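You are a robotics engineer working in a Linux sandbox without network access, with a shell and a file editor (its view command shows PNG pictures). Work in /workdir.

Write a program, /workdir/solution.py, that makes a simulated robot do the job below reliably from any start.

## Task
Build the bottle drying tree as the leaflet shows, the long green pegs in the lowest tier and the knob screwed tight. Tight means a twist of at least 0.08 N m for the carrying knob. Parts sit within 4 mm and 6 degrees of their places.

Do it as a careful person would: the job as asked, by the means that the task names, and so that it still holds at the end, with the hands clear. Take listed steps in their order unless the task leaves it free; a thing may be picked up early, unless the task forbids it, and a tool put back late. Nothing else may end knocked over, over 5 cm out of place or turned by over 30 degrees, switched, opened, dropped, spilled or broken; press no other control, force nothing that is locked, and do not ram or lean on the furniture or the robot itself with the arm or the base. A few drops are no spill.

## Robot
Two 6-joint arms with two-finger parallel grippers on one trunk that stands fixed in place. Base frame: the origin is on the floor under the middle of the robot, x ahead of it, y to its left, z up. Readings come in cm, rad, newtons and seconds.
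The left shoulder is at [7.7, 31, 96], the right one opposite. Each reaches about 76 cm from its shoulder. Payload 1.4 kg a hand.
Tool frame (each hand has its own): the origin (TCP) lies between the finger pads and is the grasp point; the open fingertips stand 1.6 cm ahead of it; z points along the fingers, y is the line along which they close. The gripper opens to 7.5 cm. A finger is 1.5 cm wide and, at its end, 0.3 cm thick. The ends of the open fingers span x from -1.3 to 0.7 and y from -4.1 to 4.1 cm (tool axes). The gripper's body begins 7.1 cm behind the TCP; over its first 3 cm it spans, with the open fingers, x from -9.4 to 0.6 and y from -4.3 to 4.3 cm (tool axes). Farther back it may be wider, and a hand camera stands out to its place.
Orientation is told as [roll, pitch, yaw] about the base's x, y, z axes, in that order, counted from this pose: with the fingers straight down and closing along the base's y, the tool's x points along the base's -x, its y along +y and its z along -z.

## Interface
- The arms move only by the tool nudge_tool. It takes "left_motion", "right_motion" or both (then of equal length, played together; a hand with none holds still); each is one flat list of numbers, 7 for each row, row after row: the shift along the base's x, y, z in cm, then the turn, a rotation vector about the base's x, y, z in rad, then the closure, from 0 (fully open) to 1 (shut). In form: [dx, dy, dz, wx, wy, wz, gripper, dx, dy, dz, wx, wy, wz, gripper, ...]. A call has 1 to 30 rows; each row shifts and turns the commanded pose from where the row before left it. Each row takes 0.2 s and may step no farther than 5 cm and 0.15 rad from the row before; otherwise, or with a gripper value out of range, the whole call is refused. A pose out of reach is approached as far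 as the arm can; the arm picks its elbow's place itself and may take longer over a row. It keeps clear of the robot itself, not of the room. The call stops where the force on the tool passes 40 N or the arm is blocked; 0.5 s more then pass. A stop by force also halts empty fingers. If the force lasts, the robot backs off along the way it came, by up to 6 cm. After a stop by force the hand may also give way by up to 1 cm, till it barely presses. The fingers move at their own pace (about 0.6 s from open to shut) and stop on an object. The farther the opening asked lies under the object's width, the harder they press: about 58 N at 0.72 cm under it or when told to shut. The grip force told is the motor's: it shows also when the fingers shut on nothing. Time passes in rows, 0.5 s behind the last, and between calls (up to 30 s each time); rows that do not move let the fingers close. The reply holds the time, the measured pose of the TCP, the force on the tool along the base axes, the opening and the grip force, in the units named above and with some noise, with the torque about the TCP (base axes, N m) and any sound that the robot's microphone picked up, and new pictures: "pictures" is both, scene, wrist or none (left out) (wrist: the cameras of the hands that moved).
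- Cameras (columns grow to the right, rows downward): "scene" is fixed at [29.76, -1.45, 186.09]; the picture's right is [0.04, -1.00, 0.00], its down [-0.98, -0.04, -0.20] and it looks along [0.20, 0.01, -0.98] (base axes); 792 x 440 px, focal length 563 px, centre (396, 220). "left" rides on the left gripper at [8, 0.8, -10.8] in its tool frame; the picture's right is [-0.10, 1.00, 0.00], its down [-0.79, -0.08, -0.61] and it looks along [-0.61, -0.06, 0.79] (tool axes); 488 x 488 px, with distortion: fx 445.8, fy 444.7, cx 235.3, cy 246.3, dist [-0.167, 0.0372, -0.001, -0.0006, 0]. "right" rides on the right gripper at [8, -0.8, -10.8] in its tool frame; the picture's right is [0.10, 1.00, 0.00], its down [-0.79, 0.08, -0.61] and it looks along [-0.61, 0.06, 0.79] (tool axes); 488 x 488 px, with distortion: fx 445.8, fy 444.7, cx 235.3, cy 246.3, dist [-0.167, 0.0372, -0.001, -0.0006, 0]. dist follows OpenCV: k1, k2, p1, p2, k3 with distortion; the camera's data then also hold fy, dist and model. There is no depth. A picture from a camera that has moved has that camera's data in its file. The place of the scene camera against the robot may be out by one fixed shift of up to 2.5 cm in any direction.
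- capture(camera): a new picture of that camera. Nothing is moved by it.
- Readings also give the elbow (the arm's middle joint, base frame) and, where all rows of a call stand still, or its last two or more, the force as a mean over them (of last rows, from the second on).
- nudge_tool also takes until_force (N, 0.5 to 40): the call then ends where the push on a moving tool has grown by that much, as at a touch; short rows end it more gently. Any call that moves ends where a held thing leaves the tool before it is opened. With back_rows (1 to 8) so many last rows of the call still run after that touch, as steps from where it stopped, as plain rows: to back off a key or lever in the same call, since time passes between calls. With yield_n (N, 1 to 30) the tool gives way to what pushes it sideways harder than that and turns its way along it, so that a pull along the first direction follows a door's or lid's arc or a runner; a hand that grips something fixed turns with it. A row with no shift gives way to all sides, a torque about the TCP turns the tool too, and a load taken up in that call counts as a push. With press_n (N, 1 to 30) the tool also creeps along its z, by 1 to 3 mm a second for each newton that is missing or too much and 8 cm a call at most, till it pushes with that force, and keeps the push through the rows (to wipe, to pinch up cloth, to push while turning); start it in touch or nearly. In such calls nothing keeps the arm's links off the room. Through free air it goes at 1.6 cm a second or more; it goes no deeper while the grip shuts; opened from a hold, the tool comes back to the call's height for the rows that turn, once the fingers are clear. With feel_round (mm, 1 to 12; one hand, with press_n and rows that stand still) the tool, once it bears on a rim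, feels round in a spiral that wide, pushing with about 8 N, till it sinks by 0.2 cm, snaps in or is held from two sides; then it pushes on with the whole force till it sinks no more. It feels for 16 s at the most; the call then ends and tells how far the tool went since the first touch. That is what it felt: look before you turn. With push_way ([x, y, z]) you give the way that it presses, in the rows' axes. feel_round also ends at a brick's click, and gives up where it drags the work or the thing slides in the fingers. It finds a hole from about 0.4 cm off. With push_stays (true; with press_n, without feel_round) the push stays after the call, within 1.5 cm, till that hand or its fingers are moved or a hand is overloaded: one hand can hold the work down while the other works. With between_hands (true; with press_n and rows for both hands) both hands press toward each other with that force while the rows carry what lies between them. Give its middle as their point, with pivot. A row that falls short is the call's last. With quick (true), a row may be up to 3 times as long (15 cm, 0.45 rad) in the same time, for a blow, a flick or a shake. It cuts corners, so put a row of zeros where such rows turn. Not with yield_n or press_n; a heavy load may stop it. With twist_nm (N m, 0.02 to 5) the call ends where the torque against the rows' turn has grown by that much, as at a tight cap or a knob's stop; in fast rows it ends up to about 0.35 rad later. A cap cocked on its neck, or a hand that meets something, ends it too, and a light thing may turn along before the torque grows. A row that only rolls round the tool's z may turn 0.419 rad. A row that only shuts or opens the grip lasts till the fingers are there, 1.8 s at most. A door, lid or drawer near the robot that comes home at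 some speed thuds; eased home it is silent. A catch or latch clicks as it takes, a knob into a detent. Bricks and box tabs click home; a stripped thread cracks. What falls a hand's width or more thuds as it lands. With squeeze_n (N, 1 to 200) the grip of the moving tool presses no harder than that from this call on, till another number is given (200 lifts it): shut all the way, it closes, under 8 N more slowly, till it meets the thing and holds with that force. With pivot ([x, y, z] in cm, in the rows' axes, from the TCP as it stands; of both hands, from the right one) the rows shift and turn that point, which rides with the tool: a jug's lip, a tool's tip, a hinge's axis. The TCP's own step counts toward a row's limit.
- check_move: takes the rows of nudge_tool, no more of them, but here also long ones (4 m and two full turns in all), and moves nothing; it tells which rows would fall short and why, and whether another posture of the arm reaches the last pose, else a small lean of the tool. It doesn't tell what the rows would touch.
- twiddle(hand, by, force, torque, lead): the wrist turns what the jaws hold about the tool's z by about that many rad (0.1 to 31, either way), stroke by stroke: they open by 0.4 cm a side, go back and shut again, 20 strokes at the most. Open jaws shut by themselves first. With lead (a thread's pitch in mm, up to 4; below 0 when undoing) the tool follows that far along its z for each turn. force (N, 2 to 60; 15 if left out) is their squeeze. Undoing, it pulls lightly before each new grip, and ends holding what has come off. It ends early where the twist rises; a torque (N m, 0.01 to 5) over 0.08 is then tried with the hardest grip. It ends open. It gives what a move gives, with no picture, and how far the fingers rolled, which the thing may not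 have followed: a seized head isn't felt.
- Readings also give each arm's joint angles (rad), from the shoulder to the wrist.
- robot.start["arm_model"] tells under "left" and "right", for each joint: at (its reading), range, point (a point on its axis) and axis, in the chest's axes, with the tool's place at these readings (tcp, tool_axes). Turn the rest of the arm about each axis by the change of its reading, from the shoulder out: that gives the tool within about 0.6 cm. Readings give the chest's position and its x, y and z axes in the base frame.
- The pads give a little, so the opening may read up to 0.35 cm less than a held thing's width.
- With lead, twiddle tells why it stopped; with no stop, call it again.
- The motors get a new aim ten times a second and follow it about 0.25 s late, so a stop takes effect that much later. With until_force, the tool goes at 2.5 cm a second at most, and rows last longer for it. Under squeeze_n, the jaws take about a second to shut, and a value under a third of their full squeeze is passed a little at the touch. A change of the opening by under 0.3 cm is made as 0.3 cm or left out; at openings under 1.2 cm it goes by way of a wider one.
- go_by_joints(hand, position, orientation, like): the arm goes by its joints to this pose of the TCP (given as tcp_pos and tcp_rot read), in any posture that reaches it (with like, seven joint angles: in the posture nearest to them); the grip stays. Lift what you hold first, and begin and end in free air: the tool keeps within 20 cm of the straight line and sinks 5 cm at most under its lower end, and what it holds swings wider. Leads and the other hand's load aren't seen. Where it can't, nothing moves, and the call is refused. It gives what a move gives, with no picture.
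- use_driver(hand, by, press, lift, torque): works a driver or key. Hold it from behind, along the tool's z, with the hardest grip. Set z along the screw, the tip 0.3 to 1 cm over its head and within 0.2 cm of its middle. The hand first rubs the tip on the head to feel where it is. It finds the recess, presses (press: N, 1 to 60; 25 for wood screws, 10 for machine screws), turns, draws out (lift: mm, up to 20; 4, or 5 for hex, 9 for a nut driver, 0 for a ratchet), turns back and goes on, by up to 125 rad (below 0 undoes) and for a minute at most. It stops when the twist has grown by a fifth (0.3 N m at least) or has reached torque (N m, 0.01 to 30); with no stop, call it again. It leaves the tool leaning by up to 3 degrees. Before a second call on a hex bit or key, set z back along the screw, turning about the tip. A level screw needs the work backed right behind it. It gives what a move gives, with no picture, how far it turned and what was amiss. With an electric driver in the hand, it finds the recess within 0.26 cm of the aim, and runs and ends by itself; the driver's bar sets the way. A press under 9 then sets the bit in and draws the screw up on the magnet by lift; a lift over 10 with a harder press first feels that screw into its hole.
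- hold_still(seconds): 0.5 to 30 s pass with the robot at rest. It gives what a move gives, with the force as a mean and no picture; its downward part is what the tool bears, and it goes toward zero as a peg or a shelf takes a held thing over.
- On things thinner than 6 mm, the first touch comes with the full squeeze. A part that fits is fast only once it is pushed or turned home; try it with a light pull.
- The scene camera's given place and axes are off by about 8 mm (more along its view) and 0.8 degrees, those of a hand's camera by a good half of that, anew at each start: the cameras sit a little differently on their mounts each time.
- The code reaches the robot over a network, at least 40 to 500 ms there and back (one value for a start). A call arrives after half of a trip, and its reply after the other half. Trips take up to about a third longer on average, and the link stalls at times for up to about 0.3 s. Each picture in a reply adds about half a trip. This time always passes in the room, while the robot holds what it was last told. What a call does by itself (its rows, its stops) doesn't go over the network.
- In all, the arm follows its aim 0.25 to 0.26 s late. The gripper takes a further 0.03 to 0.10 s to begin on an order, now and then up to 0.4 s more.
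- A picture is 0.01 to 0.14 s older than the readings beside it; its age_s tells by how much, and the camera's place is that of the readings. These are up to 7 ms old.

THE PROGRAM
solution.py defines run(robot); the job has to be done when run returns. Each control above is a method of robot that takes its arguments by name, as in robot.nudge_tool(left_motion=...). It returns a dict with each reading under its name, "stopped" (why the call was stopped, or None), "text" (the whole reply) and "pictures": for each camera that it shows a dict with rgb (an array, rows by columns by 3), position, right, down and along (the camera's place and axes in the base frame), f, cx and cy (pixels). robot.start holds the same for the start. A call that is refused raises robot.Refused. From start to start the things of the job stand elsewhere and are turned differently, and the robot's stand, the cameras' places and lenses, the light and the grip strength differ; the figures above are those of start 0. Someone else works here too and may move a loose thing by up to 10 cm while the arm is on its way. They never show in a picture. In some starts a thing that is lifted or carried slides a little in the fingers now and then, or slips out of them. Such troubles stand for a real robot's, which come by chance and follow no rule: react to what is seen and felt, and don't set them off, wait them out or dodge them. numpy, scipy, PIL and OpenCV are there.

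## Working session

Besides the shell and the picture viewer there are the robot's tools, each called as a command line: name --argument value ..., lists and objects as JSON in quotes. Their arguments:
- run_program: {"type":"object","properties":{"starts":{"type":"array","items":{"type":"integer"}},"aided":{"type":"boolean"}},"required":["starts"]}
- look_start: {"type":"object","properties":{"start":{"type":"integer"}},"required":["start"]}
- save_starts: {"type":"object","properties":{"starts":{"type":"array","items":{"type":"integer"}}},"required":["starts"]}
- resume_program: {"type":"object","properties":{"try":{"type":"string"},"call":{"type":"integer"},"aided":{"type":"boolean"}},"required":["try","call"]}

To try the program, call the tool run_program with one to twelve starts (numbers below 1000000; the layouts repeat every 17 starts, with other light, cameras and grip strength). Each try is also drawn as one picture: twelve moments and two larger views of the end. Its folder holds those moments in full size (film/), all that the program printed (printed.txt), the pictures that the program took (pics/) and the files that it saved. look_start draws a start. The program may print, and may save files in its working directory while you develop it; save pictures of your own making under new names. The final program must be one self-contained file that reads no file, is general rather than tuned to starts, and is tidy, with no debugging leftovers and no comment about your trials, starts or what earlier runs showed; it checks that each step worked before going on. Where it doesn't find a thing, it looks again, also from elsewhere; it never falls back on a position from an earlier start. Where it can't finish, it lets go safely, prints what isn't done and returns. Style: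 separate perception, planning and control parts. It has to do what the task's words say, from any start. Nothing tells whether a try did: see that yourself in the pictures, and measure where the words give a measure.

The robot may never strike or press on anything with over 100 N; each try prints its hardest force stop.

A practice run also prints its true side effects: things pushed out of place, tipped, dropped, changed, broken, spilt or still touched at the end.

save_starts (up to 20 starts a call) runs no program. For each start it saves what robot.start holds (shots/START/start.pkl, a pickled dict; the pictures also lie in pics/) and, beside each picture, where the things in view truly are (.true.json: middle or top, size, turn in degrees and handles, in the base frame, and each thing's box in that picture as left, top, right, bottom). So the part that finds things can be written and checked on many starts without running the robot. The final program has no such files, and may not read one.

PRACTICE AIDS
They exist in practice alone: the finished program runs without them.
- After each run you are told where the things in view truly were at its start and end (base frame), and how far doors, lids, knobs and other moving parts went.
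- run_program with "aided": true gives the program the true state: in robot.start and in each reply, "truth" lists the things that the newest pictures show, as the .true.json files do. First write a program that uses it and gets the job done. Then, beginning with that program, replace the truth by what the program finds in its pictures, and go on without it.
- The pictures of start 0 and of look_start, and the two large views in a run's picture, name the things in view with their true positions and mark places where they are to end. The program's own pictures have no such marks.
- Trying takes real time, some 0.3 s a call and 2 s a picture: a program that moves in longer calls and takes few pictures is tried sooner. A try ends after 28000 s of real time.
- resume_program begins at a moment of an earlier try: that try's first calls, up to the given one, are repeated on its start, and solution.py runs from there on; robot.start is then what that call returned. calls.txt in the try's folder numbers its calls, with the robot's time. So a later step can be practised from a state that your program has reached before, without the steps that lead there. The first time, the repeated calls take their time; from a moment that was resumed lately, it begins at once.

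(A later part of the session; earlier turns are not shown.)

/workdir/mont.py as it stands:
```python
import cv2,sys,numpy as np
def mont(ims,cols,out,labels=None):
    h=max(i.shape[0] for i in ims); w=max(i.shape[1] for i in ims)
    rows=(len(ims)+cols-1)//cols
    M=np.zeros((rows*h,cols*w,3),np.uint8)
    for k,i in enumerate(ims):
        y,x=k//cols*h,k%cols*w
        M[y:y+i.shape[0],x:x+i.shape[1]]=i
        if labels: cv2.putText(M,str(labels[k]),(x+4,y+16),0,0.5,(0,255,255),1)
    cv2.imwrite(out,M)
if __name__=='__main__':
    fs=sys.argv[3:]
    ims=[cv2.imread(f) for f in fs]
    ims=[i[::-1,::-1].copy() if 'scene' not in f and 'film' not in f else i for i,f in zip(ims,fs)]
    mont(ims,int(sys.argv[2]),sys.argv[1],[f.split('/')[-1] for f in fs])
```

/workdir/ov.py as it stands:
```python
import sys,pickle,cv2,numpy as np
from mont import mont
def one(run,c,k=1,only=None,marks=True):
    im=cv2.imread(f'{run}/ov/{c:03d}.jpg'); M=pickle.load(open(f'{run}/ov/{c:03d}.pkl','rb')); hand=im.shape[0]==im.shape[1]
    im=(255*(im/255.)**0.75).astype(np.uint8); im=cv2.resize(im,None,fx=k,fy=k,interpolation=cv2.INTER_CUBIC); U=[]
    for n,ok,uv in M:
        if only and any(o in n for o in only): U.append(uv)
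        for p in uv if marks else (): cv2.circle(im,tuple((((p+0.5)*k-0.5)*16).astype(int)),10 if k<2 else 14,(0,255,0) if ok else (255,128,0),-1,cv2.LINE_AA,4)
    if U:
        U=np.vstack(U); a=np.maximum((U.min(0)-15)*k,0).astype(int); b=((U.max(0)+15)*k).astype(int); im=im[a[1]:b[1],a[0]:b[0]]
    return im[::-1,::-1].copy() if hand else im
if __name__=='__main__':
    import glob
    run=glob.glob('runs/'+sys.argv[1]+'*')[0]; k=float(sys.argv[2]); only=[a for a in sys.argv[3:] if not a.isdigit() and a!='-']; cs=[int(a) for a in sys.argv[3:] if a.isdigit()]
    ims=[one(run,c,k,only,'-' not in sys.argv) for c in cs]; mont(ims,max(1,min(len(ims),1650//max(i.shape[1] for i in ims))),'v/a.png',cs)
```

```bash
cd /workdir && cat src/e_vision.py
```

```text
# =============================================================================
# Perception 2: finding and measuring parts in a picture
# =============================================================================

def ramp(value, low, high):
    return np.clip((value - low) / (high - low), 0, 1).astype(np.float32)


class View:
    """One picture, freed of distortion."""

    BORDER = 24

    def __init__(self, picture):
        rgb, self.focal = np.asarray(picture["rgb"], np.uint8), picture["f"]
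        self.centre = np.array([picture["cx"], picture["cy"]]) - 0.5
        self.valid = np.ones(rgb.shape[:2], np.float32)
        if "dist" in picture:
            lens = np.array([[self.focal, 0, self.centre[0]], [0, picture["fy"], self.centre[1]], [0, 0, 1]])
            self.centre = self.centre + self.BORDER
            ideal = np.array([[self.focal, 0, self.centre[0]], [0, self.focal, self.centre[1]], [0, 0, 1]])
            size = (rgb.shape[1] + 2 * self.BORDER, rgb.shape[0] + 2 * self.BORDER)
            maps = cv2.initUndistortRectifyMap(lens, np.array(picture["dist"], float), None, ideal, size, cv2.CV_32F)
            self.valid = cv2.remap(self.valid, *maps, cv2.INTER_NEAREST)
            rgb = cv2.remap(rgb, *maps, cv2.INTER_CUBIC, borderMode=cv2.BORDER_REPLICATE)
        self.valid = cv2.erode(self.valid, np.ones((5, 5)), borderValue=0)
        self.rgb = rgb
        self.smooth = cv2.GaussianBlur(rgb.astype(np.float32), (0, 0), 0.7)
        self.slopes = [cv2.Sobel(self.smooth, cv2.CV_32F, *order) / 8 for order in ((1, 0), (0, 1))]
        self._colours, self._ridges = {}, None

    def project(self, points):
        return self.focal * points[..., :2] / np.maximum(points[..., 2:], 0.5) + self.centre

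    def flow(self, points, origin):
        """How the pictures of points move (n x 2 x 6) with a step of their body about its origin."""
        rays = np.concatenate([np.broadcast_to(np.eye(2), (len(points), 2, 2)),
                               -points[:, :2, None] / points[:, 2:, None]], 2) * self.focal / points[:, 2:, None]
        return np.concatenate([rays, cross((points - origin)[:, None], rays)], 2)

    @staticmethod
    def sample(image, pixels):
        grid = np.asarray(pixels, np.float32).reshape(len(pixels), -1, 2)
        return cv2.remap(image, grid, None, cv2.INTER_LINEAR).reshape(pixels.shape[:-1] + image.shape[2:])

    def shows(self, points):
        return (points[:, 2] > 2.0) & (self.sample(self.valid, self.project(points)) > 0.99)

    def colour(self, name):
        """How much each pixel has the named colour, from 0 to 1."""
        if not self._colours:
            r, g, b = np.moveaxis(self.smooth, 2, 0)
            top = self.smooth.max(2) + 6
            red, pale = (r - np.maximum(g, b)) / top, ramp(self.smooth.min(2) / top, 0.55, 0.72)
            around = cv2.medianBlur(cv2.resize(self.rgb.max(2), None, fx=0.125, fy=0.125), 21)
            light = top / np.maximum(cv2.resize(around, top.shape[::-1]) + 6.0, 0.7 * np.percentile(top[::4, ::4], 70))
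            self._colours = {"red": ramp(red, 0.3, 0.5),
                             "green": ramp((g - (r + 2 * b) / 3) / top, 0.13, 0.25) * ramp((g - r) / top, 0.0, 0.08),
                             "wood": ramp((r - b) / top, 0.2, 0.33) * ramp(red, 0.42, 0.32) * ramp(red, 0.06, 0.14),
                             "black": ramp(light, 0.72, 0.55) * ramp(red, 0.3, 0.15) * ramp(g - b, 22, 12),
                             "white": pale * ramp(light, 0.5, 1.3)}
        return self._colours[name]

    def ridges(self, blur):
        """For eight directions, how much of an edge lies across that direction near each pixel."""
        if self._ridges is None:
            dx, dy = self.slopes
            xx, xy, yy = ((u * v).sum(2) for u, v in ((dx, dx), (dx, dy), (dy, dy)))
            doubled = np.arange(8) * np.pi / 4
            self._ridges = [np.maximum((xx - yy) * np.cos(a) + 2 * xy * np.sin(a), 0).astype(np.float32) / (xx + yy + 20)
                            for a in doubled.tolist()]
        size = 2 * int(blur / 2) + 1
        return np.array([cv2.blur(cv2.dilate(ridge, np.ones((size, size))), (size + 2, size + 2))
                         for ridge in self._ridges])

    def edges(self, pixels, normals, sigma):
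        """For each pixel, the distance along its normal to the likeliest edge, and that edge's strength."""
        steps = np.arange(-np.ceil(2.5 * sigma), np.ceil(2.5 * sigma) + 0.1, 0.5)
        slope = 0
        for aside in (-1.2, 0.0, 1.2):
            line = (pixels + aside * normals[:, ::-1] * [1, -1])[:, None] + steps[:, None] * normals[:, None]
            slope = slope + sum(self.sample(self.slopes[k], line) * normals[:, k, None, None] for k in (0, 1)) / 3
        size = np.linalg.norm(slope, axis=2)
        inner = size[:, 1:-1]
        peak = (inner >= size[:, :-2]) & (inner > size[:, 2:]) & (inner > 2.0)
        merit = peak * np.minimum(inner, 14) * np.exp(-0.5 * (steps[1:-1] / sigma) ** 2)
        row, best = np.arange(len(pixels)), merit.argmax(1) + 1
        before, at, after = size[row, best - 1], size[row, best], size[row, best + 1]
        fine = 0.25 * np.clip((before - after) / np.minimum(before - 2 * at + after, -1e-6), -1, 1)
        return steps[best] + fine, at * (merit.max(1) > 0)


class Outline:
    """The edges of a shape that a view would show at a pose (in the camera's frame)."""

    def __init__(self, view, shape, frame, blockers):
        eye = inv(frame)[:3, 3]
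        points, tangents = shape.outline(eye)
        facing = ~shape.solids.hide(points, eye)
        self.view, self.whole = view, max(facing.sum(), 1)
        keep = facing & self._clear(carry(frame, points), blockers)
        self.points, self.tangents = points[keep], tangents[keep]
        self.core = shape.core[self._clear(carry(frame, shape.core), blockers)] if len(shape.core) else shape.core

    def _clear(self, points, blockers):
        return self.view.shows(points) & ~blockers.hide(points, np.zeros(3), -0.03)

    def at(self, frame):
        """Pixels, normals, and the pixels' flow with a step of the shape."""
        points = carry(frame, self.points)
        pixels = self.view.project(points)
        along = unit(self.view.project(points + 0.01 * self.tangents @ frame[:3, :3].T) - pixels)
        return pixels, along[:, ::-1] * [1, -1], self.view.flow(points, frame[:3, 3])

    def agreement(self, frame):
        """The share of the outline that lies on edges of the picture."""
        if not len(self.points):
            return 0.0
        offsets, strengths = self.view.edges(*self.at(frame)[:2], 1.0)
        return float(np.mean(np.minimum(strengths / 4, 1) * ramp(np.abs(offsets), 1.4, 0.6)))

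    def tint(self, frame, colour):
        if not len(self.core):
            return 1.0
        return float(self.view.sample(self.view.colour(colour), self.view.project(carry(frame, self.core))).mean())


class Fit:
    """A shape fitted to a view, beginning from an expected pose and that pose's variances."""

    FEWEST_POINTS = 16

    def __init__(self, view, shape, expected, spread, blockers):
        self.view, self.shape, self.expected, self.blockers = view, shape, expected, blockers
        self.spread = spread + spread_of(0.02, 0.02, 0.001, 0.001)
        self.frame, self.quality, self.tint, self.surprise = expected, 0.0, 0.0, 0.0
        self.outline = Outline(view, shape, expected, blockers)
        self.share = len(self.outline.points) / self.outline.whole
        if len(self.outline.points) < self.FEWEST_POINTS:
            self.share = 0.0
            return
        results = [self._refine(frame) for frame in self._search()]
        _, self.quality, self.tint, self.surprise, self.frame, self.outline = max(results, key=lambda result: result[0])

    @property
    def sound(self):
        return self.share > 0.15 and self.quality > 0.45 and self.tint > 0.3 and self.surprise < 40

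    def _search(self):
        """Poses to start from: the expected one, and the best of ever closer random draws."""
        pixels, normals, flow = self.outline.at(self.expected)
        root = np.linalg.cholesky(self.spread)
        doubt = np.sqrt(np.mean(np.sum(np.einsum("ni,nij->nj", normals, flow @ root) ** 2, 1)))
        if doubt < 1.0:
            return [self.expected]
        thin = slice(None, None, len(pixels) // 220 + 1)
        pixels, normals, flow = pixels[thin], normals[thin], flow[thin] @ root
        bins = np.round(np.arctan2(normals[:, 1], normals[:, 0]) * 8 / np.pi).astype(int) % 8
        core = carry(self.expected, self.outline.core)
        core_pixels, core_flow = self.view.project(core), self.view.flow(core, self.expected[:3, 3]) @ root
        limit = np.array(self.view.valid.shape[::-1]) - 1
        random, best, scale = np.random.default_rng(0), np.zeros((1, 6)), 1.4
        while scale * doubt > 0.7:
            draws = np.r_[best, best[random.integers(len(best), size=1500)] + scale * random.normal(size=(1500, 6))]
            u, v = np.moveaxis(np.clip(pixels + np.tensordot(draws, flow, (1, 2)) + 0.5, 0, limit).astype(int), 2, 0)
            merit = self.view.ridges(scale * doubt / 3)[bins, v, u].mean(1) - 0.004 * (draws ** 2).sum(1)
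            if len(core):
                merit += 0.5 * self.view.sample(self.view.colour(self.shape.colour),
                                                core_pixels + np.tensordot(draws, core_flow, (1, 2))).mean(1)
            best, scale = draws[np.argsort(-merit)[:12]], 0.4 * scale
        return [self.expected] + [stepped(self.expected, root @ draw) for draw in best[:7:6]]

    def _normal_equations(self, outline, frame, sigma):
        pixels, normals, flow = outline.at(frame)
        offsets, strengths = self.view.edges(pixels, normals, sigma)
        return np.einsum("ni,nij->nj", normals, flow), offsets, np.minimum(strengths / 8, 1)

    def _refine(self, frame):
        prior, outline = np.linalg.inv(self.spread), self.outline
        for sigma in (3.0, 2.2, 1.6, 1.2, 1.0, 1.0):
            if sigma in (3.0, 1.6):
                outline = Outline(self.view, self.shape, frame, self.blockers)
            if len(outline.points) < self.FEWEST_POINTS:
                return -np.inf, 0.0, 0.0, 0.0, frame, outline
            rows, offsets, strengths = self._normal_equations(outline, frame, sigma)
            step, home = np.zeros(6), gap(self.expected, frame)
            for _ in range(3):
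                weights = strengths / (sigma ** 2 + (offsets - rows @ step) ** 2 / 0.36)
                step = np.linalg.solve(rows.T @ (rows * weights[:, None]) + prior,
                                       rows.T @ (weights * offsets) + prior @ home)
            frame = stepped(frame, step)
        away = gap(frame, self.expected)
        quality, tint, surprise = outline.agreement(frame), outline.tint(frame, self.shape.colour), away @ prior @ away
        return quality + 0.3 * tint - 0.003 * surprise, quality, tint, surprise, frame, outline

    def measurement(self):
        """What the picture tells of the step from the expected pose: information, and information times value."""
        rows, offsets, strengths = self._normal_equations(self.outline, self.frame, 1.0)
        weights = strengths / (1 + offsets ** 2 / 0.36)
        information = rows.T @ (rows * weights[:, None])
        pull = information @ gap(self.frame, self.expected) + rows.T @ (weights * offsets)
        middle = carry(self.frame, self.outline.points).mean(0)
        pixel, sight = np.linalg.norm(middle) / self.view.focal, unit(middle)
        blurred = 0.35 * pixel / self.shape.girth
        extent = max(self.shape.girth, np.ptp(self.outline.points, axis=0).max())
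        floor = np.eye(6) * np.repeat([(0.3 * pixel) ** 2, (0.7 * pixel / extent) ** 2], 3)
        floor[:3, :3] += np.outer(sight, sight) * (blurred * np.linalg.norm(middle)) ** 2
        arm = lever(self.frame[:3, 3] - middle)
        softened = np.linalg.inv(np.eye(6) + information @ (arm @ floor @ arm.T + 0.01 * self.spread))
        return softened @ information, softened @ pull


class PlanView:
    """A view laid onto a level plane, to find things of known shape that stand anywhere on the table."""

    CELL, CORNER, SIZE = 0.4, np.array([18.0, -70.0]), (210, 350)

    def __init__(self, view, camera, height, blockers):
        """`camera` and `blockers` are given in the table's frame."""
        self.view, self.camera, self.height = view, camera, height
        cells = np.moveaxis(np.indices(self.SIZE), 0, -1) * self.CELL + self.CORNER
        self.points = np.concatenate([cells, np.full(self.SIZE + (1,), height)], 2)
        self.within = (np.hypot(cells[..., 0], np.maximum(np.abs(cells[..., 1]) - 30, 0)) < 92) & (np.abs(cells[..., 1]) < 64)
        local = carry(inv(camera), self.points)
        self.pixels = view.project(local)
        self.known = view.sample(view.valid, self.pixels) * (local[..., 2] > 2)
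        coarse = self.points[1::2, 1::2]
        hidden = np.array([blockers.hide(self._on_table(row), camera[:3, 3], -0.5) for row in coarse], np.float32)
        self.known *= 1 - cv2.resize(hidden, self.SIZE[::-1], interpolation=cv2.INTER_NEAREST)

    def _on_table(self, points):
        eye = self.camera[:3, 3]
        return eye + (points - eye) * eye[2] / (eye[2] - self.height)

    def matches(self, shape, stances, most=8):
        """The likeliest places of the shape in one of the given stances: (overlap, pose), the best first."""
        colour = (self.view.sample(self.view.colour(shape.colour), self.pixels) * self.known).astype(np.float32)
        extent = max(np.abs(carry(stance, shape.outline(50 * EZ)[0])[:, :2]).max() for stance in stances)
        half, play = int((extent + 3) / self.CELL), int((2 + extent / 4) / self.CELL)
        heat = cv2.GaussianBlur(colour, (0, 0), 0.4 * extent / self.CELL)
        tops = (heat == cv2.dilate(heat, np.ones((play, play)))) & (heat > 0.15) & self.within
        peaks = cv2.connectedComponentsWithStats(tops.astype(np.uint8))[3][1:, ::-1].astype(int)
        border = half + play
        colour, known = np.pad(colour, border), np.pad(self.known.astype(np.float32), border)
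        grid = np.moveaxis(np.indices((2 * half + 1,) * 2), 0, -1).reshape(-1, 2) - half
        found = []
        for i, j in sorted(peaks.tolist(), key=lambda peak: -heat[tuple(peak)])[:most]:
            seed, window = self.points[i, j], np.s_[i:i + 2 * border + 1, j:j + 2 * border + 1]
            rays = self._on_table(seed + np.c_[grid * self.CELL, np.zeros(len(grid))])
            best = (0.0, None)
            for stance in stances:
                frame = shift(seed[0], seed[1], 0.0) @ stance
                mask = shape.solids.moved(frame).hide(rays, self.camera[:3, 3]).reshape(2 * half + 1, -1).astype(np.float32)
                near = cv2.dilate(mask, np.ones((13, 13)))
                inside, shown, around = (cv2.matchTemplate(image[window], pattern, cv2.TM_CCORR)
                                         for image, pattern in ((colour, mask), (known, mask), (colour, near)))
                overlap = inside / (np.maximum(shown, 0.6 * mask.sum()) + around - inside + 1)
                spot = np.unravel_index(overlap.argmax(), overlap.shape)
                if overlap[spot] > best[0]:
                    best = float(overlap[spot]), shift(*(np.array(spot) - play) * self.CELL, 0.0) @ frame
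            if best[1] is not None:
                found.append(best)
        return sorted(found, key=lambda match: -match[0])


class Sight:
    """A picture with the camera that took it. It is good until something moves."""

    def __init__(self, world, camera, picture):
        self.world, self.camera, self.view = world, camera, View(picture)
        self.fits = {}

    def blockers(self, frame, without=()):
        """Everything that may hide a part, in the given frame."""
        solids = self.world.solids(without)
        for arm in self.world.arms.values():
            solids += arm.solids(with_camera=arm.camera is not self.camera)
        return solids.moved(inv(frame))

    def fit(self, part, spread=None):
        expected, _, usual = self.world.relation(self.camera, part)
        return Fit(self.view, part.shape, expected, usual if spread is None else spread,
                   self.blockers(self.camera.pose(), [part]))

    def measure(self, part, spread=None):
        """Fits the part and, if it is seen where it may be, takes that in. Tells whether it was."""
        fit = self.fits[part] = self.fit(part, spread)
        if fit.sound:
            self.world.fuse(self.world.relation(self.camera, part)[1], *fit.measurement())
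        return fit.sound

    def misses(self, part):
        """Whether the part should have been in plain view, but was not found there."""
        return self.fits[part].share > 0.45 and not self.fits[part].sound

    def find_turn(self, root, part, angles):
        """Of some turns of the root about its upright, takes the one at which a part on it fits best."""
        def quality(angle):
            with root.supposed(root.local @ spin(EZ * angle)):
                fit = self.fit(part)
            return fit.quality - 0.01 * fit.surprise

        root.loosen(spread_of(0.0, 0.0, 0.0, 0.06))
        root.local = root.local @ spin(EZ * max(angles, key=quality))

    def agreements(self, part, kind, places):
        """How well a detail of the given kind would lie on the picture's edges at places on a measured part."""
        frames = self.fits[part].frame @ np.array(places)
        blockers = self.blockers(self.camera.pose(), [part]) + part.shape.solids.moved(self.fits[part].frame @ shift(-0.1 * EZ))
        outlines = [Outline(self.view, SHAPES[kind], frame, blockers) for frame in frames]
        return np.array([outline.agreement(frame) * len(outline.points) / outline.whole
                         for outline, frame in zip(outlines, frames)])

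    def search(self, shape, stances):
        """Where on the table the picture shows such a shape, beside the known parts: (sureness, pose), the surest first."""
        table = self.world.table.pose()
        camera, blockers = inv(table) @ self.camera.pose(), self.blockers(table)
        height = np.mean(carry(stances[0], shape.core)[:, 2])
        spread, found = self._found_spread(len(stances) > 1), []
        for overlap, frame in PlanView(self.view, camera, height, blockers).matches(shape, stances):
            if overlap > 0.5:
                fit = Fit(self.view, shape, inv(camera) @ frame, spread, blockers.moved(inv(camera)))
                if fit.quality > 0.5 and overlap + fit.quality > 1.25:
                    found.append((overlap + fit.quality, frame))
        return sorted(found, key=lambda match: -match[0])

    def adopt(self, part, frame, turning):
        """Takes a part to stand where a search has found it."""
        part.attach(self.world.table, frame, spread_of(4.0, 0.01, 0.002, 0.5 if turning else 0.001))
        self.measure(part, self._found_spread(turning))

    def _found_spread(self, turning):
        axes = both(self.camera.pose()[:3, :3].T)
        return axes @ spread_of(0.6, 1.0, 0.015, 0.15 if turning else 0.001) @ axes.T
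```

```bash
cd /workdir && cat src/g_planning.py src/g_planning2.py
```

```text
# =============================================================================
# Planning 1: clearance, routes and viewpoints
# =============================================================================

PARKED = np.array([-0.7, 0.0, 1.5, 1.3, QUARTER, 0.0])
ROUTE_MARGIN = 2.5
JOINT_REACH = np.array([60.0, 65.0, 45.0, 28.0, 20.0, 15.0])


def balls_of(solids):
    """Balls that stand in for a part's solids."""
    rows = []
    for frame, half in zip(solids.frames, solids.halves):
        end = frame[:3, 2] * max(half[2] - 0.6 * half[0], 0.0)
        rows.append(ball_row(frame[:3, 3] - end, frame[:3, 3] + end, half[0], int(2 * half[2] / max(half[0], 1.0)) + 1))
    return np.vstack(rows)


class Room:
    """The free room of one arm, with the fingers open so far and with what they hold."""

    def __init__(self, world, arm, opening, without=(), loaded=True):
        self.arm, load = arm, world.held_by(arm)
        other = next(each for each in world.arms.values() if each is not arm)
        self.obstacles = world.solids([load, *without]) + world.furniture() + other.solids()
        finger = FINGER_BALLS + [0.0, opening / 2, 0.0, 0.0]
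        self.balls = dict(LINK_BALLS)
        self.balls[5] = np.vstack([finger, finger * [1, -1, 1, 1], PALM_BALLS,
                                   [*carry(arm.camera.local, -1.4 * EZ), 1.8]])
        if load is not None and loaded:
            self.balls[5] = np.r_[self.balls[5], balls_of(load.shape.solids.moved(load.local))]
        self.radii = np.concatenate([balls[:, 3] for balls in self.balls.values()])

    def slack(self, postures):
        """How far the postures stay from the ends of the joints' ranges and from a straight elbow or wrist."""
        chain, offset = self.arm.chain, self.arm.errors[Arm.OFFSET]
        low = np.maximum(chain.low + np.maximum(offset, 0) + 0.05, [-1.3, -0.9, 0.52, -9.0, 0.3, -9.0])
        high = np.minimum(chain.high + np.minimum(offset, 0) - 0.05, [1.6, 9.0, 2.75, 9.0, np.pi - 0.3, 9.0])
        return np.minimum(postures - low, high - postures).min(-1)

    def clearance(self, postures):
        links = self.arm.base() @ np.array(self.arm.chain.links(postures))
        centres = np.concatenate([self.balls[k][:, :3] @ links[k, :, :3, :3].swapaxes(1, 2) + links[k, :, None, :3, 3]
                                  for k in self.balls], 1)
        hand = len(self.balls[5])
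        upper = (centres[:, -hand:] - links[1, :, None, :3, 3]) @ links[1, :, :3, :3]
        upper[..., 2] -= np.clip(upper[..., 2], -8.0, UPPER_ARM)
        own = np.linalg.norm(upper, axis=2) - self.radii[-hand:] - 5.0
        return np.minimum(self.obstacles.clearance(centres, self.radii).min(1), own.min(1))

    def costs(self, tools, least):
        """For runs of tool poses (n x k x 4 x 4): how awkward each run is; infinite where it can't be made."""
        postures = self.arm.solve(tools)
        slack = self.slack(postures).min(1)
        costs = np.full(len(tools), np.inf)
        fine = np.flatnonzero(slack > 0)
        if len(fine):
            gaps = self.clearance(postures[fine].reshape(-1, 6)).reshape(len(fine), -1).min(1)
            last = postures[fine, -1]
            ease = 0.5 * (last[:, 4] - QUARTER) ** 2 + 0.15 * last[:, 5] ** 2 + 1.5 * np.exp(-slack[fine] / 0.12)
            ease += 4.0 * np.maximum(last[:, 0] - 0.85, 0)
            costs[fine] = np.where(gaps > least, ease + 2.0 * np.exp(-np.maximum(gaps - least, 0) / 0.6), np.inf)
        return costs

    def route(self, goal):
        """Postures that lead from where the arm is to the goal, straight in the joints from each to the next."""
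        ends = np.array([self.arm.posture(), goal])
        end_gaps = self.clearance(ends)

        def free(a, b):
            between = np.linspace(a, b, int(np.abs(b - a) @ JOINT_REACH / 1.5) + 2)
            away = np.linalg.norm((between[:, None] - ends) * JOINT_REACH, axis=2)
            needed = np.minimum((end_gaps - 0.3 + 0.15 * away).min(1), ROUTE_MARGIN)
            return (self.clearance(between) > needed).all()

        if free(*ends):
            return [goal]
        random, tools = np.random.default_rng(1), self.arm.tool(ends)
        lifted = self.arm.solve(np.array([shift(EZ * up) @ tool @ shift(-EZ * back) for tool in tools
                                          for up in (0.0, 4.0, 9.0, 16.0, 26.0) for back in (0.0, 4.0, 9.0, 16.0) if up + back]))
        for count, width in ((120, 1.0), (400, 1.7)):
            drawn = np.linspace(*ends, count) + width * (random.normal(size=(count, 6)) * [0.25, 0.3, 0.3, 0.3, 0.3, 0.4]
                                                         - [0.0, 0.2, 0.0, 0.0, 0.0, 0.0])
            nodes = np.r_[lifted, drawn, [PARKED]]
            nodes = nodes[self.slack(nodes) > 0]
            path = shortest_way(np.r_[ends, nodes[self.clearance(nodes) > min(ROUTE_MARGIN, end_gaps.min() + 0.5)]], free)
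            if path is not None:
                return list(path)
        return None


def shortest_way(nodes, free):
    """The postures after the first on the shortest way to the second; legs are checked only when they are needed."""
    lengths = np.linalg.norm((nodes[:, None] - nodes) * JOINT_REACH, axis=2)
    lengths, checked = 8.0 + lengths + lengths ** 2 / 200, set()
    for _ in range(len(nodes) * 3):
        before = dijkstra(lengths, indices=1, return_predecessors=True)[1]
        path = [0]
        while path[-1] > 1 or len(path) == 1:
            path.append(before[path[-1]])
        if path[-1] != 1:
            break
        for a, b in zip(path, path[1:]):
            if (a, b) not in checked and not free(nodes[a], nodes[b]):
                lengths[a, b] = lengths[b, a] = np.inf
                break
            checked.add((a, b))
        else:
            return nodes[path[1:]]
    return None


def viewpoints(world, arm, target, distances, elevations, rolls=(0.0, -0.5, 0.5, -1.0, 1.0)):
    """Postures from which the hand's camera has the target clear of the fingers, their costs and the eye's places."""
    mount = arm.camera.local
    ray = mount[:3, :3] @ unit([0.0, -0.27, 1.0])
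    azimuth, elevation, roll, distance = (grid.ravel() for grid in np.meshgrid(
        np.arange(24) * np.pi / 12, np.radians(elevations), rolls, distances))
    sights = turns(2, azimuth) @ turns(1, elevation - QUARTER)
    eyes = target + sights[:, :, 2] * distance[:, None]
    rotations = sights @ turns(2, roll) @ FINGERS_DOWN @ aligning(ray, EZ)
    tools = poses(rotations, eyes - rotations @ mount[:3, 3])
    costs = Room(world, arm, arm.opening).costs(tools[:, None], ROUTE_MARGIN + 0.5)
    fine = np.isfinite(costs)
    return arm.solve(tools[fine]), costs[fine], eyes[fine]


def watching_post(world, arm, target, marks, other_eye=None):
    """A posture from which the hand's camera sees the marks well, across the other eye's line of sight."""
    postures, costs, eyes = viewpoints(world, arm, target, (23.0, 28.0, 34.0), (10, 20, 30, 40, 50, 65), (0.0, -0.6, 0.6, -1.2, 1.2))
    if not len(postures):
        return None
    blockers = sum((each.solids() for each in world.arms.values() if each is not arm), world.solids())
    sights = unit(eyes - target)
    _, firsts, index = np.unique(np.round(sights, 3), axis=0, return_index=True, return_inverse=True)
    hidden = np.array([blockers.hide(marks + 1.2 * sights[k], eyes[k]).mean() for k in firsts])[index.ravel()]
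    costs = costs + 4 * hidden + 0.06 * np.linalg.norm(eyes - target, axis=1) + 0.1 * np.abs(postures - arm.posture()).sum(1)
    if other_eye is not None:
        costs += 1.5 * (sights @ unit(other_eye - target)) ** 2
    return postures[costs.argmin()]


# =============================================================================
# Planning 2: grasps, and what to do next
# =============================================================================

TURN_COUNT, STAND_OFF, HOVER, LIFT, FINGERTIP, EASY = 36, 8.0, 3.0, 4.0, 0.9, 1.3
WORKPLACE = np.array([49.0, 0.0])


class Grips:
    """The ways to grip a round stretch of a part: tool poses (slant x turn) in the part's frame, and their costs."""

    def __init__(self, handle, width, opening, slants, best_slant, fingertip_slants=()):
        self.handle, self.width, self.opening = handle, width, opening
        backs = np.r_[np.zeros(len(slants)), np.full(len(fingertip_slants), FINGERTIP)]
        slants = np.radians([*slants, *fingertip_slants])
        rows = poses(turns(1, -slants) @ FINGERS_DOWN, np.zeros(3)) @ poses(np.eye(3), -backs[:, None] * EZ)
        self.tools = handle @ spins(2 * np.pi, TURN_COUNT) @ rows[:, None]
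        self.costs = (2.0 * (slants - np.radians(best_slant)) ** 2 + 1.5 * backs)[:, None]


Grasp = collections.namedtuple("Grasp", "cost arm part grips tool")
Fitting = collections.namedtuple("Fitting", "grips symmetry depth started")

COLUMN_GRIPS = Grips(shift(EZ * 6.4), 2 * COLUMN_RADIUS, 6.0, range(15, 76, 5), 30, range(55, 77, 3))
TURNING_GRIPS = Grips(shift(EZ * 6.5), 2 * COLUMN_RADIUS, 5.4, range(15, 76, 5), 30)
SOCKET_GRIPS = [Grips(mouth @ shift(-EZ * 0.6), 2 * SOCKET_OUTER, 3.6, range(-40, 71, 10), 0) for mouth in MOUTHS]
KNOB_GRIPS = Grips(shift(EZ * 2.5), 2 * KNOB_RADIUS, 6.3, range(15, 66, 5), 35, range(48, 63, 2))
SCREWING_GRIPS = Grips(shift(EZ * 2.5), 2 * KNOB_RADIUS, 5.9, range(30, 76, 5), 50)
FITTINGS = {"tier": Fitting(COLUMN_GRIPS, 4, PLUG_HEIGHT, 0.25), "top tier": Fitting(COLUMN_GRIPS, 4, PLUG_HEIGHT, 0.25),
            "knob": Fitting(KNOB_GRIPS, TURN_COUNT, STUD_HEIGHT, 0.17)}
FITTINGS.update({kind: Fitting(Grips(shift(EZ * (length - 2.0)), 2 * PEG_RADIUS, 2.8, range(-5, 41, 5), 8),
                               TURN_COUNT, SOCKET_DEPTH, 0.25) for kind, length in PEG_LENGTHS.items()})


def runs_to(tools, lift):
    """For each tool pose: the way back along its fingers, the way along the lift, and itself."""
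    tools = tools.reshape(-1, 4, 4)
    return np.stack([tools @ shift(-EZ * STAND_OFF * share) for share in (1.0, 0.5)]
                    + [shift(lift * share) @ tools for share in (1.0, 0.5) if np.any(lift)] + [tools], 1)


def arc(pivot, tools, angle, shares, drift):
    """Where tool poses get to (n x shares x 4 x 4) as they turn about the upright through the pivot, which drifts."""
    return np.stack([shift(pivot + share * drift) @ spin(EZ * angle * share) @ shift(-pivot) @ tools.reshape(-1, 4, 4)
                     for share in shares], 1)


def cheapest(options):
    return min((option for option in options if option and np.isfinite(option[0])), key=lambda option: option[0], default=None)


class Planner:
    """Chooses parts, grasps and places. After setbacks it chooses more loosely, so as not to try the same again."""

    def __init__(self, world):
        self.world, self.setbacks, self.random = world, 0, np.random.default_rng(2)

    # ----- the state of the tree -----

    def tiers(self):
        return sorted((tier for tier in self.world.of_kind("tier", "top tier") if tier.rests_on(self.world.dish)),
                      key=lambda tier: tier.pose()[2, 3])

    def loose(self, kind):
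        return [part for part in self.world.of_kind(kind) if not part.rests_on(self.world.dish)]

    def free_seats(self, holder):
        taken = [part.local[:3, 3] for part in self.world.on(holder)]
        return [seat for seat in (RACK_SEATS if holder.kind == "rack" else PEG_SEATS)
                if all(np.linalg.norm(place - seat[:3, 3]) > 2.0 for place in taken)]

    def wanted(self):
        """What the leaflet asks for next: the kind of part, what it goes on, and its seats there. None at the end."""
        tiers = self.tiers()
        for level, tier in enumerate(tiers):
            if self.free_seats(tier):
                return "white" if level else "green", tier, self.free_seats(tier)
        if not tiers:
            return "tier", self.world.dish, [DISH_SEAT]
        if not any(part.kind == "knob" for part in self.world.on(tiers[-1])):
            return ("tier", "top tier", "knob")[len(tiers) - 1], tiers[-1], [TIER_SEAT]
        return None

    # ----- grasps -----

    def _costs(self, arm, grips, frame, without, lift):
        """For each grasp, the cost of having it on a part at the frame, with the ways in and out."""
        costs = Room(self.world, arm, grips.opening, without, loaded=False).costs(runs_to(frame @ grips.tools, lift), 0.25)
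        return costs.reshape(grips.tools.shape[:2])

    def _grasp(self, arm, part, grips, costs):
        costs = costs + grips.costs + 0.3 * self.setbacks * self.random.random(costs.shape)
        return Grasp(costs.min(), arm, part, grips, grips.tools[np.unravel_index(costs.argmin(), costs.shape)])

    def picks(self, kind):
        """The loose parts of a kind that an arm can take: (arm, part, the costs of the grasps)."""
        table = [(arm, part, self._costs(arm, FITTINGS[kind].grips, part.pose(), [part], LIFT * EZ))
                 for arm in self.world.arms.values() for part in self.loose(kind)]
        return [each for each in table if np.isfinite(each[2]).any()]

    def transfer(self, kind, picks, base, seats):
        """The easiest way to get such a part into one of the seats: (cost, grasp, seat), or None."""
        grips, symmetry, depth, _ = FITTINGS[kind]
        options = []
        for arm in self.world.arms.values():
            own = [(part, costs) for taker, part, costs in picks if taker is arm]
            for seat in seats if own else ():
                frame = base.pose() @ seat
                at_seat = self._costs(arm, grips, frame, [], frame[:3, 2] * (depth + HOVER))
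                at_seat = np.min([np.roll(at_seat, roll, 1) for roll in range(0, TURN_COUNT, TURN_COUNT // symmetry)], 0)
                grasps = [self._grasp(arm, part, grips, at_pick + at_seat) for part, at_pick in own]
                options += [(grasp.cost - 0.05 * len(own), grasp, seat) for grasp in grasps]
        return cheapest(options)

    def seating(self, arm, part, base, seats):
        """Of the seats, and the turns in which the held part fits them, the easiest; None if none can be reached."""
        grips, symmetry, depth, _ = FITTINGS[part.kind]
        room, options = Room(self.world, arm, grips.opening, loaded=False), []
        for seat in seats:
            ways = seat @ spins(2 * np.pi, symmetry)
            costs = room.costs(runs_to(base.pose() @ ways @ inv(part.local), (base.pose() @ seat)[:3, 2] * (depth + HOVER)), 0.0)
            options.append((costs.min(), ways[costs.argmin()]))
        return cheapest(options) and cheapest(options)[1]

    # ----- bringing things within easy reach -----

    def _area(self):
        """The corners of the stretch of table that the kit stands on."""
        places = np.array([part.local[:2, 3] for part in self.world.on(self.world.table)])
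        return places.min(0), places.max(0)

    def spot(self, arm, part, held, grips):
        """A free place at which the arm can set a part upright and take it again: (cost, pose), or None."""
        world, (low, high), table = self.world, self._area(), self.world.table.pose()
        places = np.array([(x, y, 0.0) for x in np.arange(low[0], high[0] + 1, 2.5) for y in np.arange(low[1] - 6, high[1] + 7, 2.5)])
        gaps = world.solids([part]).clearance(carry(table, places) + 2 * EZ, np.array(part.shape.girth * 0.65), 6.0)
        away = np.linalg.norm((places - arm.chain.root)[:, :2], axis=1)
        costs = (0.1 * (away - 52.0)) ** 2 - 0.2 * gaps + 0.02 * np.linalg.norm((places - part.pose()[:3, 3])[:, :2], axis=1)
        fine = (gaps > 2.0) & (np.linalg.norm(places[:, :2] - WORKPLACE, axis=1) > DISH_RADIUS + 8.0)
        room, options = Room(world, arm, grips.opening, [part], loaded=False), []
        for index in sorted(np.flatnonzero(fine), key=costs.__getitem__)[:40]:
            frames = table @ shift(places[index]) @ spins(2 * np.pi, 24)
            awkward = room.costs(runs_to(frames @ inv(held), LIFT * EZ), 0.25)
            if np.isfinite(awkward.min()):
                again = self._grasp(arm, part, FITTINGS[part.kind].grips,
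                                    self._costs(arm, FITTINGS[part.kind].grips, frames[awkward.argmin()], [part], LIFT * EZ))
                options.append((costs[index] + 0.5 * awkward.min() + again.cost, frames[awkward.argmin()]))
                if len(options) > 5:
                    break
        return cheapest(options)

    def fetching(self, parts):
        """The grasp with which one of the parts is best taken to a handier place, or None."""
        grasps = [self._grasp(arm, part, grips, self._costs(arm, grips, part.pose(), [part], LIFT * EZ))
                  for part in parts for arm in self.world.arms.values()
                  for grips in [FITTINGS[part.kind].grips] + (SOCKET_GRIPS if "tier" in part.kind else [])]
        return next((grasp for grasp in sorted(grasps, key=lambda grasp: grasp.cost)
                     if np.isfinite(grasp.cost) and self.spot(grasp.arm, grasp.part, inv(grasp.tool), grasp.grips)), None)

    def way_home(self):
        """The free, straight shift that brings the tree nearest to where both arms work well."""
        dish = self.world.dish
        here = dish.pose()[:3, 3]
        others = self.world.solids([part for part in self.world.parts if part.rests_on(dish)])
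        goals = np.array([(*(WORKPLACE + [x, y]), here[2]) for x in np.arange(0.0, 16.0) for y in np.arange(-9.0, 10.0)] + [here])
        rim = DISH_RADIUS * spins(2 * np.pi, 48)[:, :3, 0] + DISH_RIM * EZ
        gaps = others.clearance(np.linspace(here, goals, 9)[:, :, None] + rim, np.zeros(1)).min(2)
        fine = (gaps >= min(gaps[0, 0], 2.5) - 0.1).all(0) & (goals[:, 0] > min(self._area()[0][0] + 2.0, here[0] - 0.1))
        costs = np.linalg.norm(goals[:, :2] - WORKPLACE, axis=1) + 0.3 * np.linalg.norm(goals - here, axis=1)
        return goals[np.where(fine, costs, np.inf).argmin()] - here

    def turn_for(self, kind, picks, base, seats, present):
        """The turn of the tree that makes the next transfer easiest; 0 if none is better than the present way."""
        dish, options = self.world.dish, [present and (present[0] - 1.0, 0.0), (1e3, 0.0)]
        for angle in np.radians([30, -30, 45, -45, 60, -60, 90, -90, 120, -120, 150, -150, 180]):
            with dish.supposed(dish.local @ spin(EZ * angle)):
                then = self.transfer(kind, picks, base, seats)
            options.append(then and (then[0] + 0.3 * abs(angle), angle))
            if abs(angle) > 0.7 and cheapest(options)[0] < 0.3 * abs(angle) + 0.5:
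                break
        return cheapest(options)[1]

    def turning(self, angle, drift):
        """The grasp on the uppermost tier that serves best to turn and shift the tree so, or None."""
        world, dish, tier, grips = self.world, self.world.dish, self.tiers()[-1], TURNING_GRIPS
        frame, tree, grasps = tier.pose(), [part for part in world.parts if part.rests_on(dish)], []
        for arm in world.arms.values():
            costs = self._costs(arm, grips, frame, [tier], np.zeros(3))
            with dish.supposed(shift(drift) @ dish.local @ spin(EZ * angle)):
                costs += self._costs(arm, grips, tier.pose(), [tier], np.zeros(3))
            fine = np.isfinite(costs)
            if fine.any():
                runs = arc(frame[:3, 3], frame @ grips.tools[fine], angle, np.linspace(0, 1, 13)[1:-1], drift)
                costs[fine] += Room(world, arm, grips.width, tree).costs(runs, 0.8)
            grasps.append(self._grasp(arm, tier, grips, costs))
        return cheapest(grasps)

    # ----- screwing -----

    def free_turn(self, arm, pivot, tool, without):
        """How far the tool can turn clockwise about the upright through the pivot."""
        angles = np.arange(1, 22) * np.radians(5)
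        room = Room(self.world, arm, SCREWING_GRIPS.opening, without, loaded=False)
        fine = room.costs(runs_to(arc(pivot, tool, -1.0, angles, np.zeros(3)), np.zeros(3)), 0.25) < 1.5 * EASY
        return np.r_[0.0, angles][np.cumprod(fine).sum()]

    def stroke(self, knob):
        """The grasp from which the knob can be turned farthest, and how far; None if there is none."""
        grips, frame, options = SCREWING_GRIPS, knob.pose(), []
        for arm in self.world.arms.values():
            costs = self._costs(arm, grips, frame, [knob], np.zeros(3))
            ring = np.array([np.roll(costs, steps, 1) for steps in range(11)])
            steps = np.cumprod(ring < EASY, 0).sum(0) - 1
            grasp = self._grasp(arm, knob, grips, np.where(steps > 1, 0.5 * costs - 0.5 * steps, np.inf))
            options.append((grasp.cost, grasp))
        grasp = cheapest(options) and cheapest(options)[1]
        return grasp and (grasp, self.free_turn(grasp.arm, frame[:3, 3], frame @ grasp.tool, [knob]) - np.radians(5))
```

```bash
cd /workdir && ls runs | tail -8; R=$(ls -d runs/015_start27*); ls $R; grep -v ' ok  sh\|BAD sh0.[01]' $R/log.txt | tail -50 | cut -c1-200; echo; R=$(ls -d runs/015_start21*); grep -v ' ok  sh\|BAD sh0.[01]' $R/log.txt | tail -70 | cut -c1-200
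```

```text
011_start11
012_start11
013_start11
014_start11
015_start17
015_start21
015_start23
015_start27
calls.txt
ck
film
film.png
log.txt
ov
pics
printed.txt
solution.py
truth.txt
SCREW 2.51 twist 0.0 followed -0.2 0
   c652 top_tier15   BAD sh0.64 q0.40 t0.97 s3.0 mm[-0.2  0.4  0.1] deg[-0.2 -0.1  0.1]
SCREW 2.19 twist 0.01 followed 0.1 0
   c658 top_tier15   BAD sh0.64 q0.38 t0.99 s5.0 mm[-0.4  0.5 -0. ] deg[-0.2 -0.1  0.1]
SCREW 1.33 twist 0.02 followed -0.1 0
   c664 top_tier15   BAD sh0.66 q0.42 t0.96 s15.9 mm[-0.4  1.   0.4] deg[-0.3 -0.2  0.2]
   c664 knob18       BAD sh0.28 q0.26 t1.00 s0.2 mm[ 0.1  0.2 -0. ] deg[-0. -0. -0.]
   c665 knob18       BAD sh0.56 q0.24 t0.50 s4.0 mm[-0.   1.2 -0.1] deg[ 0.2 -0.   0.1]
TROUBLE 665 the knob is not seen on the tree
== CHECKPOINT 665 trouble t=1528.0 cpu=86
STROKE right 90.0 50.0
REACH knob18 [-1.11 -1.07 -0.86]
   c680 knob18       BAD sh0.31 q0.26 t1.00 s0.6 mm[ 0.2 -0.4  0.1] deg[-0.1 -0.  -0.1]
   c681 knob18       BAD sh0.80 q0.26 t0.79 s4.8 mm[-0.3  0.9 -0.3] deg[ 0.4  0.  -0.5]
TROUBLE 681 the knob is not seen on the tree
== CHECKPOINT 681 trouble t=1567.6 cpu=87
STROKE right 95.0 54.99999999999999
   c690 knob18       BAD sh0.72 q0.36 t0.66 s9.6 mm[ 0.4 -1.8  0.1] deg[0.6 0.  0.4]
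TROUBLE 690 the knob is not seen where it was
== CHECKPOINT 690 trouble t=1592.6 cpu=87
STROKE right 95.0 59.99999999999999
   c696 top_tier15   BAD sh0.68 q0.31 t0.00 s3.9 mm[-2.1 -0.8 -0.8] deg[ 0.1 -0.  -0.3]
   c696 knob18       BAD sh0.58 q0.47 t0.00 s9.3 mm[0.3 4.3 0.8] deg[-0.2  0.1 -0.4]
TROUBLE 696 the knob is not seen where it was
== CHECKPOINT 696 trouble t=1598.0 cpu=88
STROKE right 100.0 59.99999999999999
   c702 top_tier15   BAD sh0.60 q0.28 t1.00 s3.2 mm[-0.7 -2.1 -0.6] deg[ 0.2 -0.  -0. ]
TROUBLE 702 the knob is not seen where it was
== CHECKPOINT 702 trouble t=1602.3 cpu=88
STROKE right 100.0 54.99999999999999
   c708 top_tier15   BAD sh0.58 q0.21 t0.99 s0.9 mm[ 1.  -0.1  0.6] deg[-0.1  0.1  0.1]
   c708 knob18       BAD sh0.37 q0.25 t1.00 s4.3 mm[-0.6  2.9  0.3] deg[-0.4 -0.  -0.4]
TROUBLE 708 the knob is not seen where it was
== CHECKPOINT 708 trouble t=1607.6 cpu=89
STROKE right 100.0 59.99999999999999
   c715 top_tier15   BAD sh0.63 q0.23 t0.98 s4.5 mm[-1.7  2.2  0.6] deg[-0.2  0.2 -0.6]
TROUBLE 715 the knob is not seen where it was
== CHECKPOINT 715 trouble t=1614.2 cpu=90
left off [ -6.19   1.77  -8.9   49.04 -12.43   4.44] sd [7.45 4.24 7.44 3.11 1.65 5.82] 
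   lash [-2.15 -1.06  0.03 -0.13 -0.98 -0.71] flex [0.81 1.21 4.47] base [ 0.06  0.47 -0.23] cam [-0.06  0.36 -0.26 -2.27 -2.79 -1.58]
right off [ 9.1   8.79 -7.65 64.49 27.24 11.98] sd [7.47 3.7  6.62 2.57 1.49 5.94] 
   lash [-2.38 -0.75  0.14 -0.5  -1.3  -0.36] flex [0.58 0.73 3.53] base [ 0.71  0.38 -0.48] cam [-0.32  0.2  -0.16  1.17 -0.18  1.21]
dish0 [50.92 -1.38 73.82] 166.8
rack1 [ 47.09 -32.08  73.84] 52.3
rack8 [52.38 22.1  73.83] -65.4
top_tier15 [51.01 -1.41 92.34] 162.7
tier16 [50.93 -1.37 77.37] 166.5
tier17 [50.96 -1.37 84.81] 119.2
knob18 [ 50.91  -1.74 100.15] 37.7
table 73.83390214758646

SCREW 9.26 twist 0.05 followed -1.2 0
   c594 top_tier17   BAD sh0.27 q0.35 t1.00 s2.9 mm[0.6 1.9 0.3] deg[-0.1 -0.1  0.3]
SCREW 8.89 twist 0.04 followed -0.8 0
   c600 top_tier17   BAD sh0.29 q0.36 t1.00 s9.3 mm[-0.1  3.7  1.7] deg[-0.3 -0.4  0.3]
SCREW 8.46 twist 0.05 followed -2.8 0
   c605 top_tier17   BAD sh0.71 q0.45 t0.94 s2.2 mm[-2.3 -0.2 -3.1] deg[-0.1  0.4  0.1]
   c606 top_tier17   BAD sh0.27 q0.38 t1.00 s13.8 mm[-0.8  4.4  3.4] deg[-0.1  2.5  0.7]
SCREW 7.7 twist -0.02 followed 0.3 0
   c612 top_tier17   BAD sh0.26 q0.30 t1.00 s1.5 mm[0.  1.5 0.5] deg[-0.1 -0.   0.1]
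SCREW 7.19 twist 0.05 followed -1.1 0
   c618 top_tier17   BAD sh0.31 q0.25 t1.00 s3.3 mm[1.  2.3 1.5] deg[-0.2 -0.2  0.4]
SCREW 6.85 twist -0.03 followed 0.8 0
   c624 top_tier17   BAD sh0.28 q0.26 t1.00 s0.8 mm[1.  1.  0.4] deg[-0.1  0.   0.2]
SCREW 6.42 twist 0.02 followed -0.3 0
   c629 top_tier17   BAD sh0.70 q0.41 t1.00 s7.0 mm[-6.4 -0.2 -4.6] deg[ 0.1 -1.2 -0.1]
   c630 top_tier17   BAD sh0.35 q0.22 t1.00 s2.5 mm[-0.4  1.1  2.2] deg[-0.2 -1.7  0. ]
SCREW 6.05 twist 0.05 followed -7.8 0
   c636 top_tier17   BAD sh0.32 q0.37 t1.00 s1.7 mm[1.7 0.7 0.1] deg[0.  0.1 0.3]
SCREW 5.57 twist -0.03 followed 9.0 0
   c642 top_tier17   BAD sh0.40 q0.42 t1.00 s0.8 mm[0.8 1.1 0. ] deg[-0.1  0.1  0.2]
SCREW 5.04 twist 0.0 followed 0.7 0
   c648 top_tier17   BAD sh0.43 q0.34 t1.00 s2.8 mm[ 0.6  2.  -0.1] deg[-0.  -0.   0.3]
SCREW 4.5 twist 0.0 followed 0.0 0
   c654 top_tier17   BAD sh0.46 q0.43 t1.00 s4.5 mm[ 1.1  2.3 -0.9] deg[-0.   0.1  0.3]
SCREW 4.09 twist 0.0 followed -0.3 0
   c660 top_tier17   BAD sh0.50 q0.44 t1.00 s3.9 mm[0.4 2.3 1.5] deg[-0.2 -0.5  0.3]
SCREW 3.69 twist 0.02 followed 1.0 0
   c666 top_tier17   BAD sh0.51 q0.36 t1.00 s4.1 mm[0.2 2.6 1. ] deg[-0.2  0.1  0.3]
SCREW 3.29 twist 0.02 followed 2.2 0
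   c672 top_tier17   BAD sh0.52 q0.41 t1.00 s3.5 mm[-0.1  2.1  1.2] deg[-0.2 -0.   0.1]
SCREW 2.88 twist 0.0 followed 0.2 0
   c678 top_tier17   BAD sh0.56 q0.31 t1.00 s9.8 mm[-0.4 -2.  -2.8] deg[ 0.   1.3 -0.3]
   c678 knob18       BAD sh0.31 q0.36 t1.00 s2.2 mm[ 0.7 -1.4 -0.4] deg[ 0.1  0.1 -0.3]
SCREW 3.87 twist -0.03 followed 0.1 0
   c684 top_tier17   BAD sh0.46 q0.35 t0.90 s19.2 mm[-5.  -2.3 -0.2] deg[ 0.2  0.4 -0.9]
   c684 knob18       BAD sh0.41 q0.37 t0.92 s17.3 mm[-3.  -3.8  2.2] deg[-0.1 -0.1 -1. ]
SCREW 4.16 twist 0.0 followed -0.7 0
   c689 top_tier17   BAD sh0.46 q0.44 t1.00 s0.7 mm[2.3 0.1 0.1] deg[-0.1  1.1  0.1]
   c690 top_tier17   BAD sh0.55 q0.39 t1.00 s18.7 mm[-5.5 -0.5  1. ] deg[-0.2  2.7 -0.6]
   c690 knob18       BAD sh0.23 q0.25 t1.00 s8.1 mm[-2.6 -1.6  4.3] deg[ 0.3 -0.7 -0.3]
SCREW 4.22 twist -0.08 followed -1.0 0
   c696 top_tier17   BAD sh0.55 q0.30 t1.00 s22.5 mm[-5.5 -1.5  1.9] deg[ 0.  -0.2 -0.8]
SCREW 4.06 twist -0.02 followed -0.3 0
TROUBLE 699 the fingers shut to 3.8 cm on the knob
== CHECKPOINT 699 trouble t=1712.2 cpu=89
STROKE left 100.0 70.0
TROUBLE 706 the left arm has no free way
== CHECKPOINT 706 trouble t=1724.3 cpu=92
TROUBLE 706 the left arm has no free way
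== CHECKPOINT 706 trouble t=1724.3 cpu=94
TROUBLE 706 the left arm has no free way
== CHECKPOINT 706 trouble t=1724.3 cpu=95
TROUBLE 706 the left arm has no free way
== CHECKPOINT 706 trouble t=1724.3 cpu=97
TROUBLE 706 the left arm has no free way
== CHECKPOINT 706 trouble t=1724.3 cpu=98
TROUBLE 706 the left arm has no free way
== CHECKPOINT 706 trouble t=1724.3 cpu=100
left off [  1.95  -1.3  -10.66 -20.22  -8.23 -25.63] sd [7.68 3.7  6.63 2.74 1.36 5.7 ] 
   lash [-2.15 -0.43  0.01  0.12 -1.25 -0.84] flex [0.88 1.54 3.75] base [-1.71  0.15 -0.22] cam [ 0.04 -0.21  0.04 -5.67  5.59  6.73]
right off [-15.49  -3.22   1.86 122.36 -26.51  11.87] sd [7.69 3.12 6.44 3.3  1.44 6.04] 
   lash [-2.17 -1.53  0.32 -0.18 -0.34 -0.71] flex [1.07 0.06 2.78] base [ 1.21 -0.16 -0.88] cam [-0.3  -0.03  0.51 -1.7  -1.95 -1.24]
dish0 [49.05  0.3  73.84] -76.9
rack1 [ 41.92 -23.37  73.85] -89.9
rack8 [41.09 26.46 73.85] -74.1
tier15 [49.07  0.25 84.85] -30.9
tier16 [49.06  0.28 77.34] -76.2
top_tier17 [49.1   0.26 92.28] -74.1
knob18 [ 49.18   0.   100.19] 10.7
table 73.8517674015909
```

```bash
cd /workdir && python3 ov.py 015_start27 1 616 617 664 665 680 681 2>&1 | tail -1; cp v/a.png v/b.png; python3 ov.py 015_start21 1 593 594 629 630 683 684 | tail -1; ls runs/015_start27*/ov | tail -60 | tr '\n' ' '
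```

```text
622.jpg 622.pkl 623.jpg 623.pkl 628.jpg 628.pkl 629.jpg 629.pkl 634.jpg 634.pkl 635.jpg 635.pkl 640.jpg 640.pkl 641.jpg 641.pkl 646.jpg 646.pkl 647.jpg 647.pkl 652.jpg 652.pkl 653.jpg 653.pkl 658.jpg 658.pkl 659.jpg 659.pkl 664.jpg 664.pkl 665.jpg 665.pkl 671.jpg 671.pkl 674.jpg 674.pkl 680.jpg 680.pkl 681.jpg 681.pkl 687.jpg 687.pkl 690.jpg 690.pkl 692.jpg 692.pkl 696.jpg 696.pkl 698.jpg 698.pkl 702.jpg 702.pkl 705.jpg 705.pkl 708.jpg 708.pkl 711.jpg 711.pkl 715.jpg 715.pkl 
```

```bash
cd /workdir && python3 ov.py 015_start27 1 622 623 664 665 680 681 - 2>&1 | tail -1; cp v/a.png v/b.png; python3 ov.py 015_start21 1 593 594 629 630 683 684 - | tail -1
```

```text
(no output)
```

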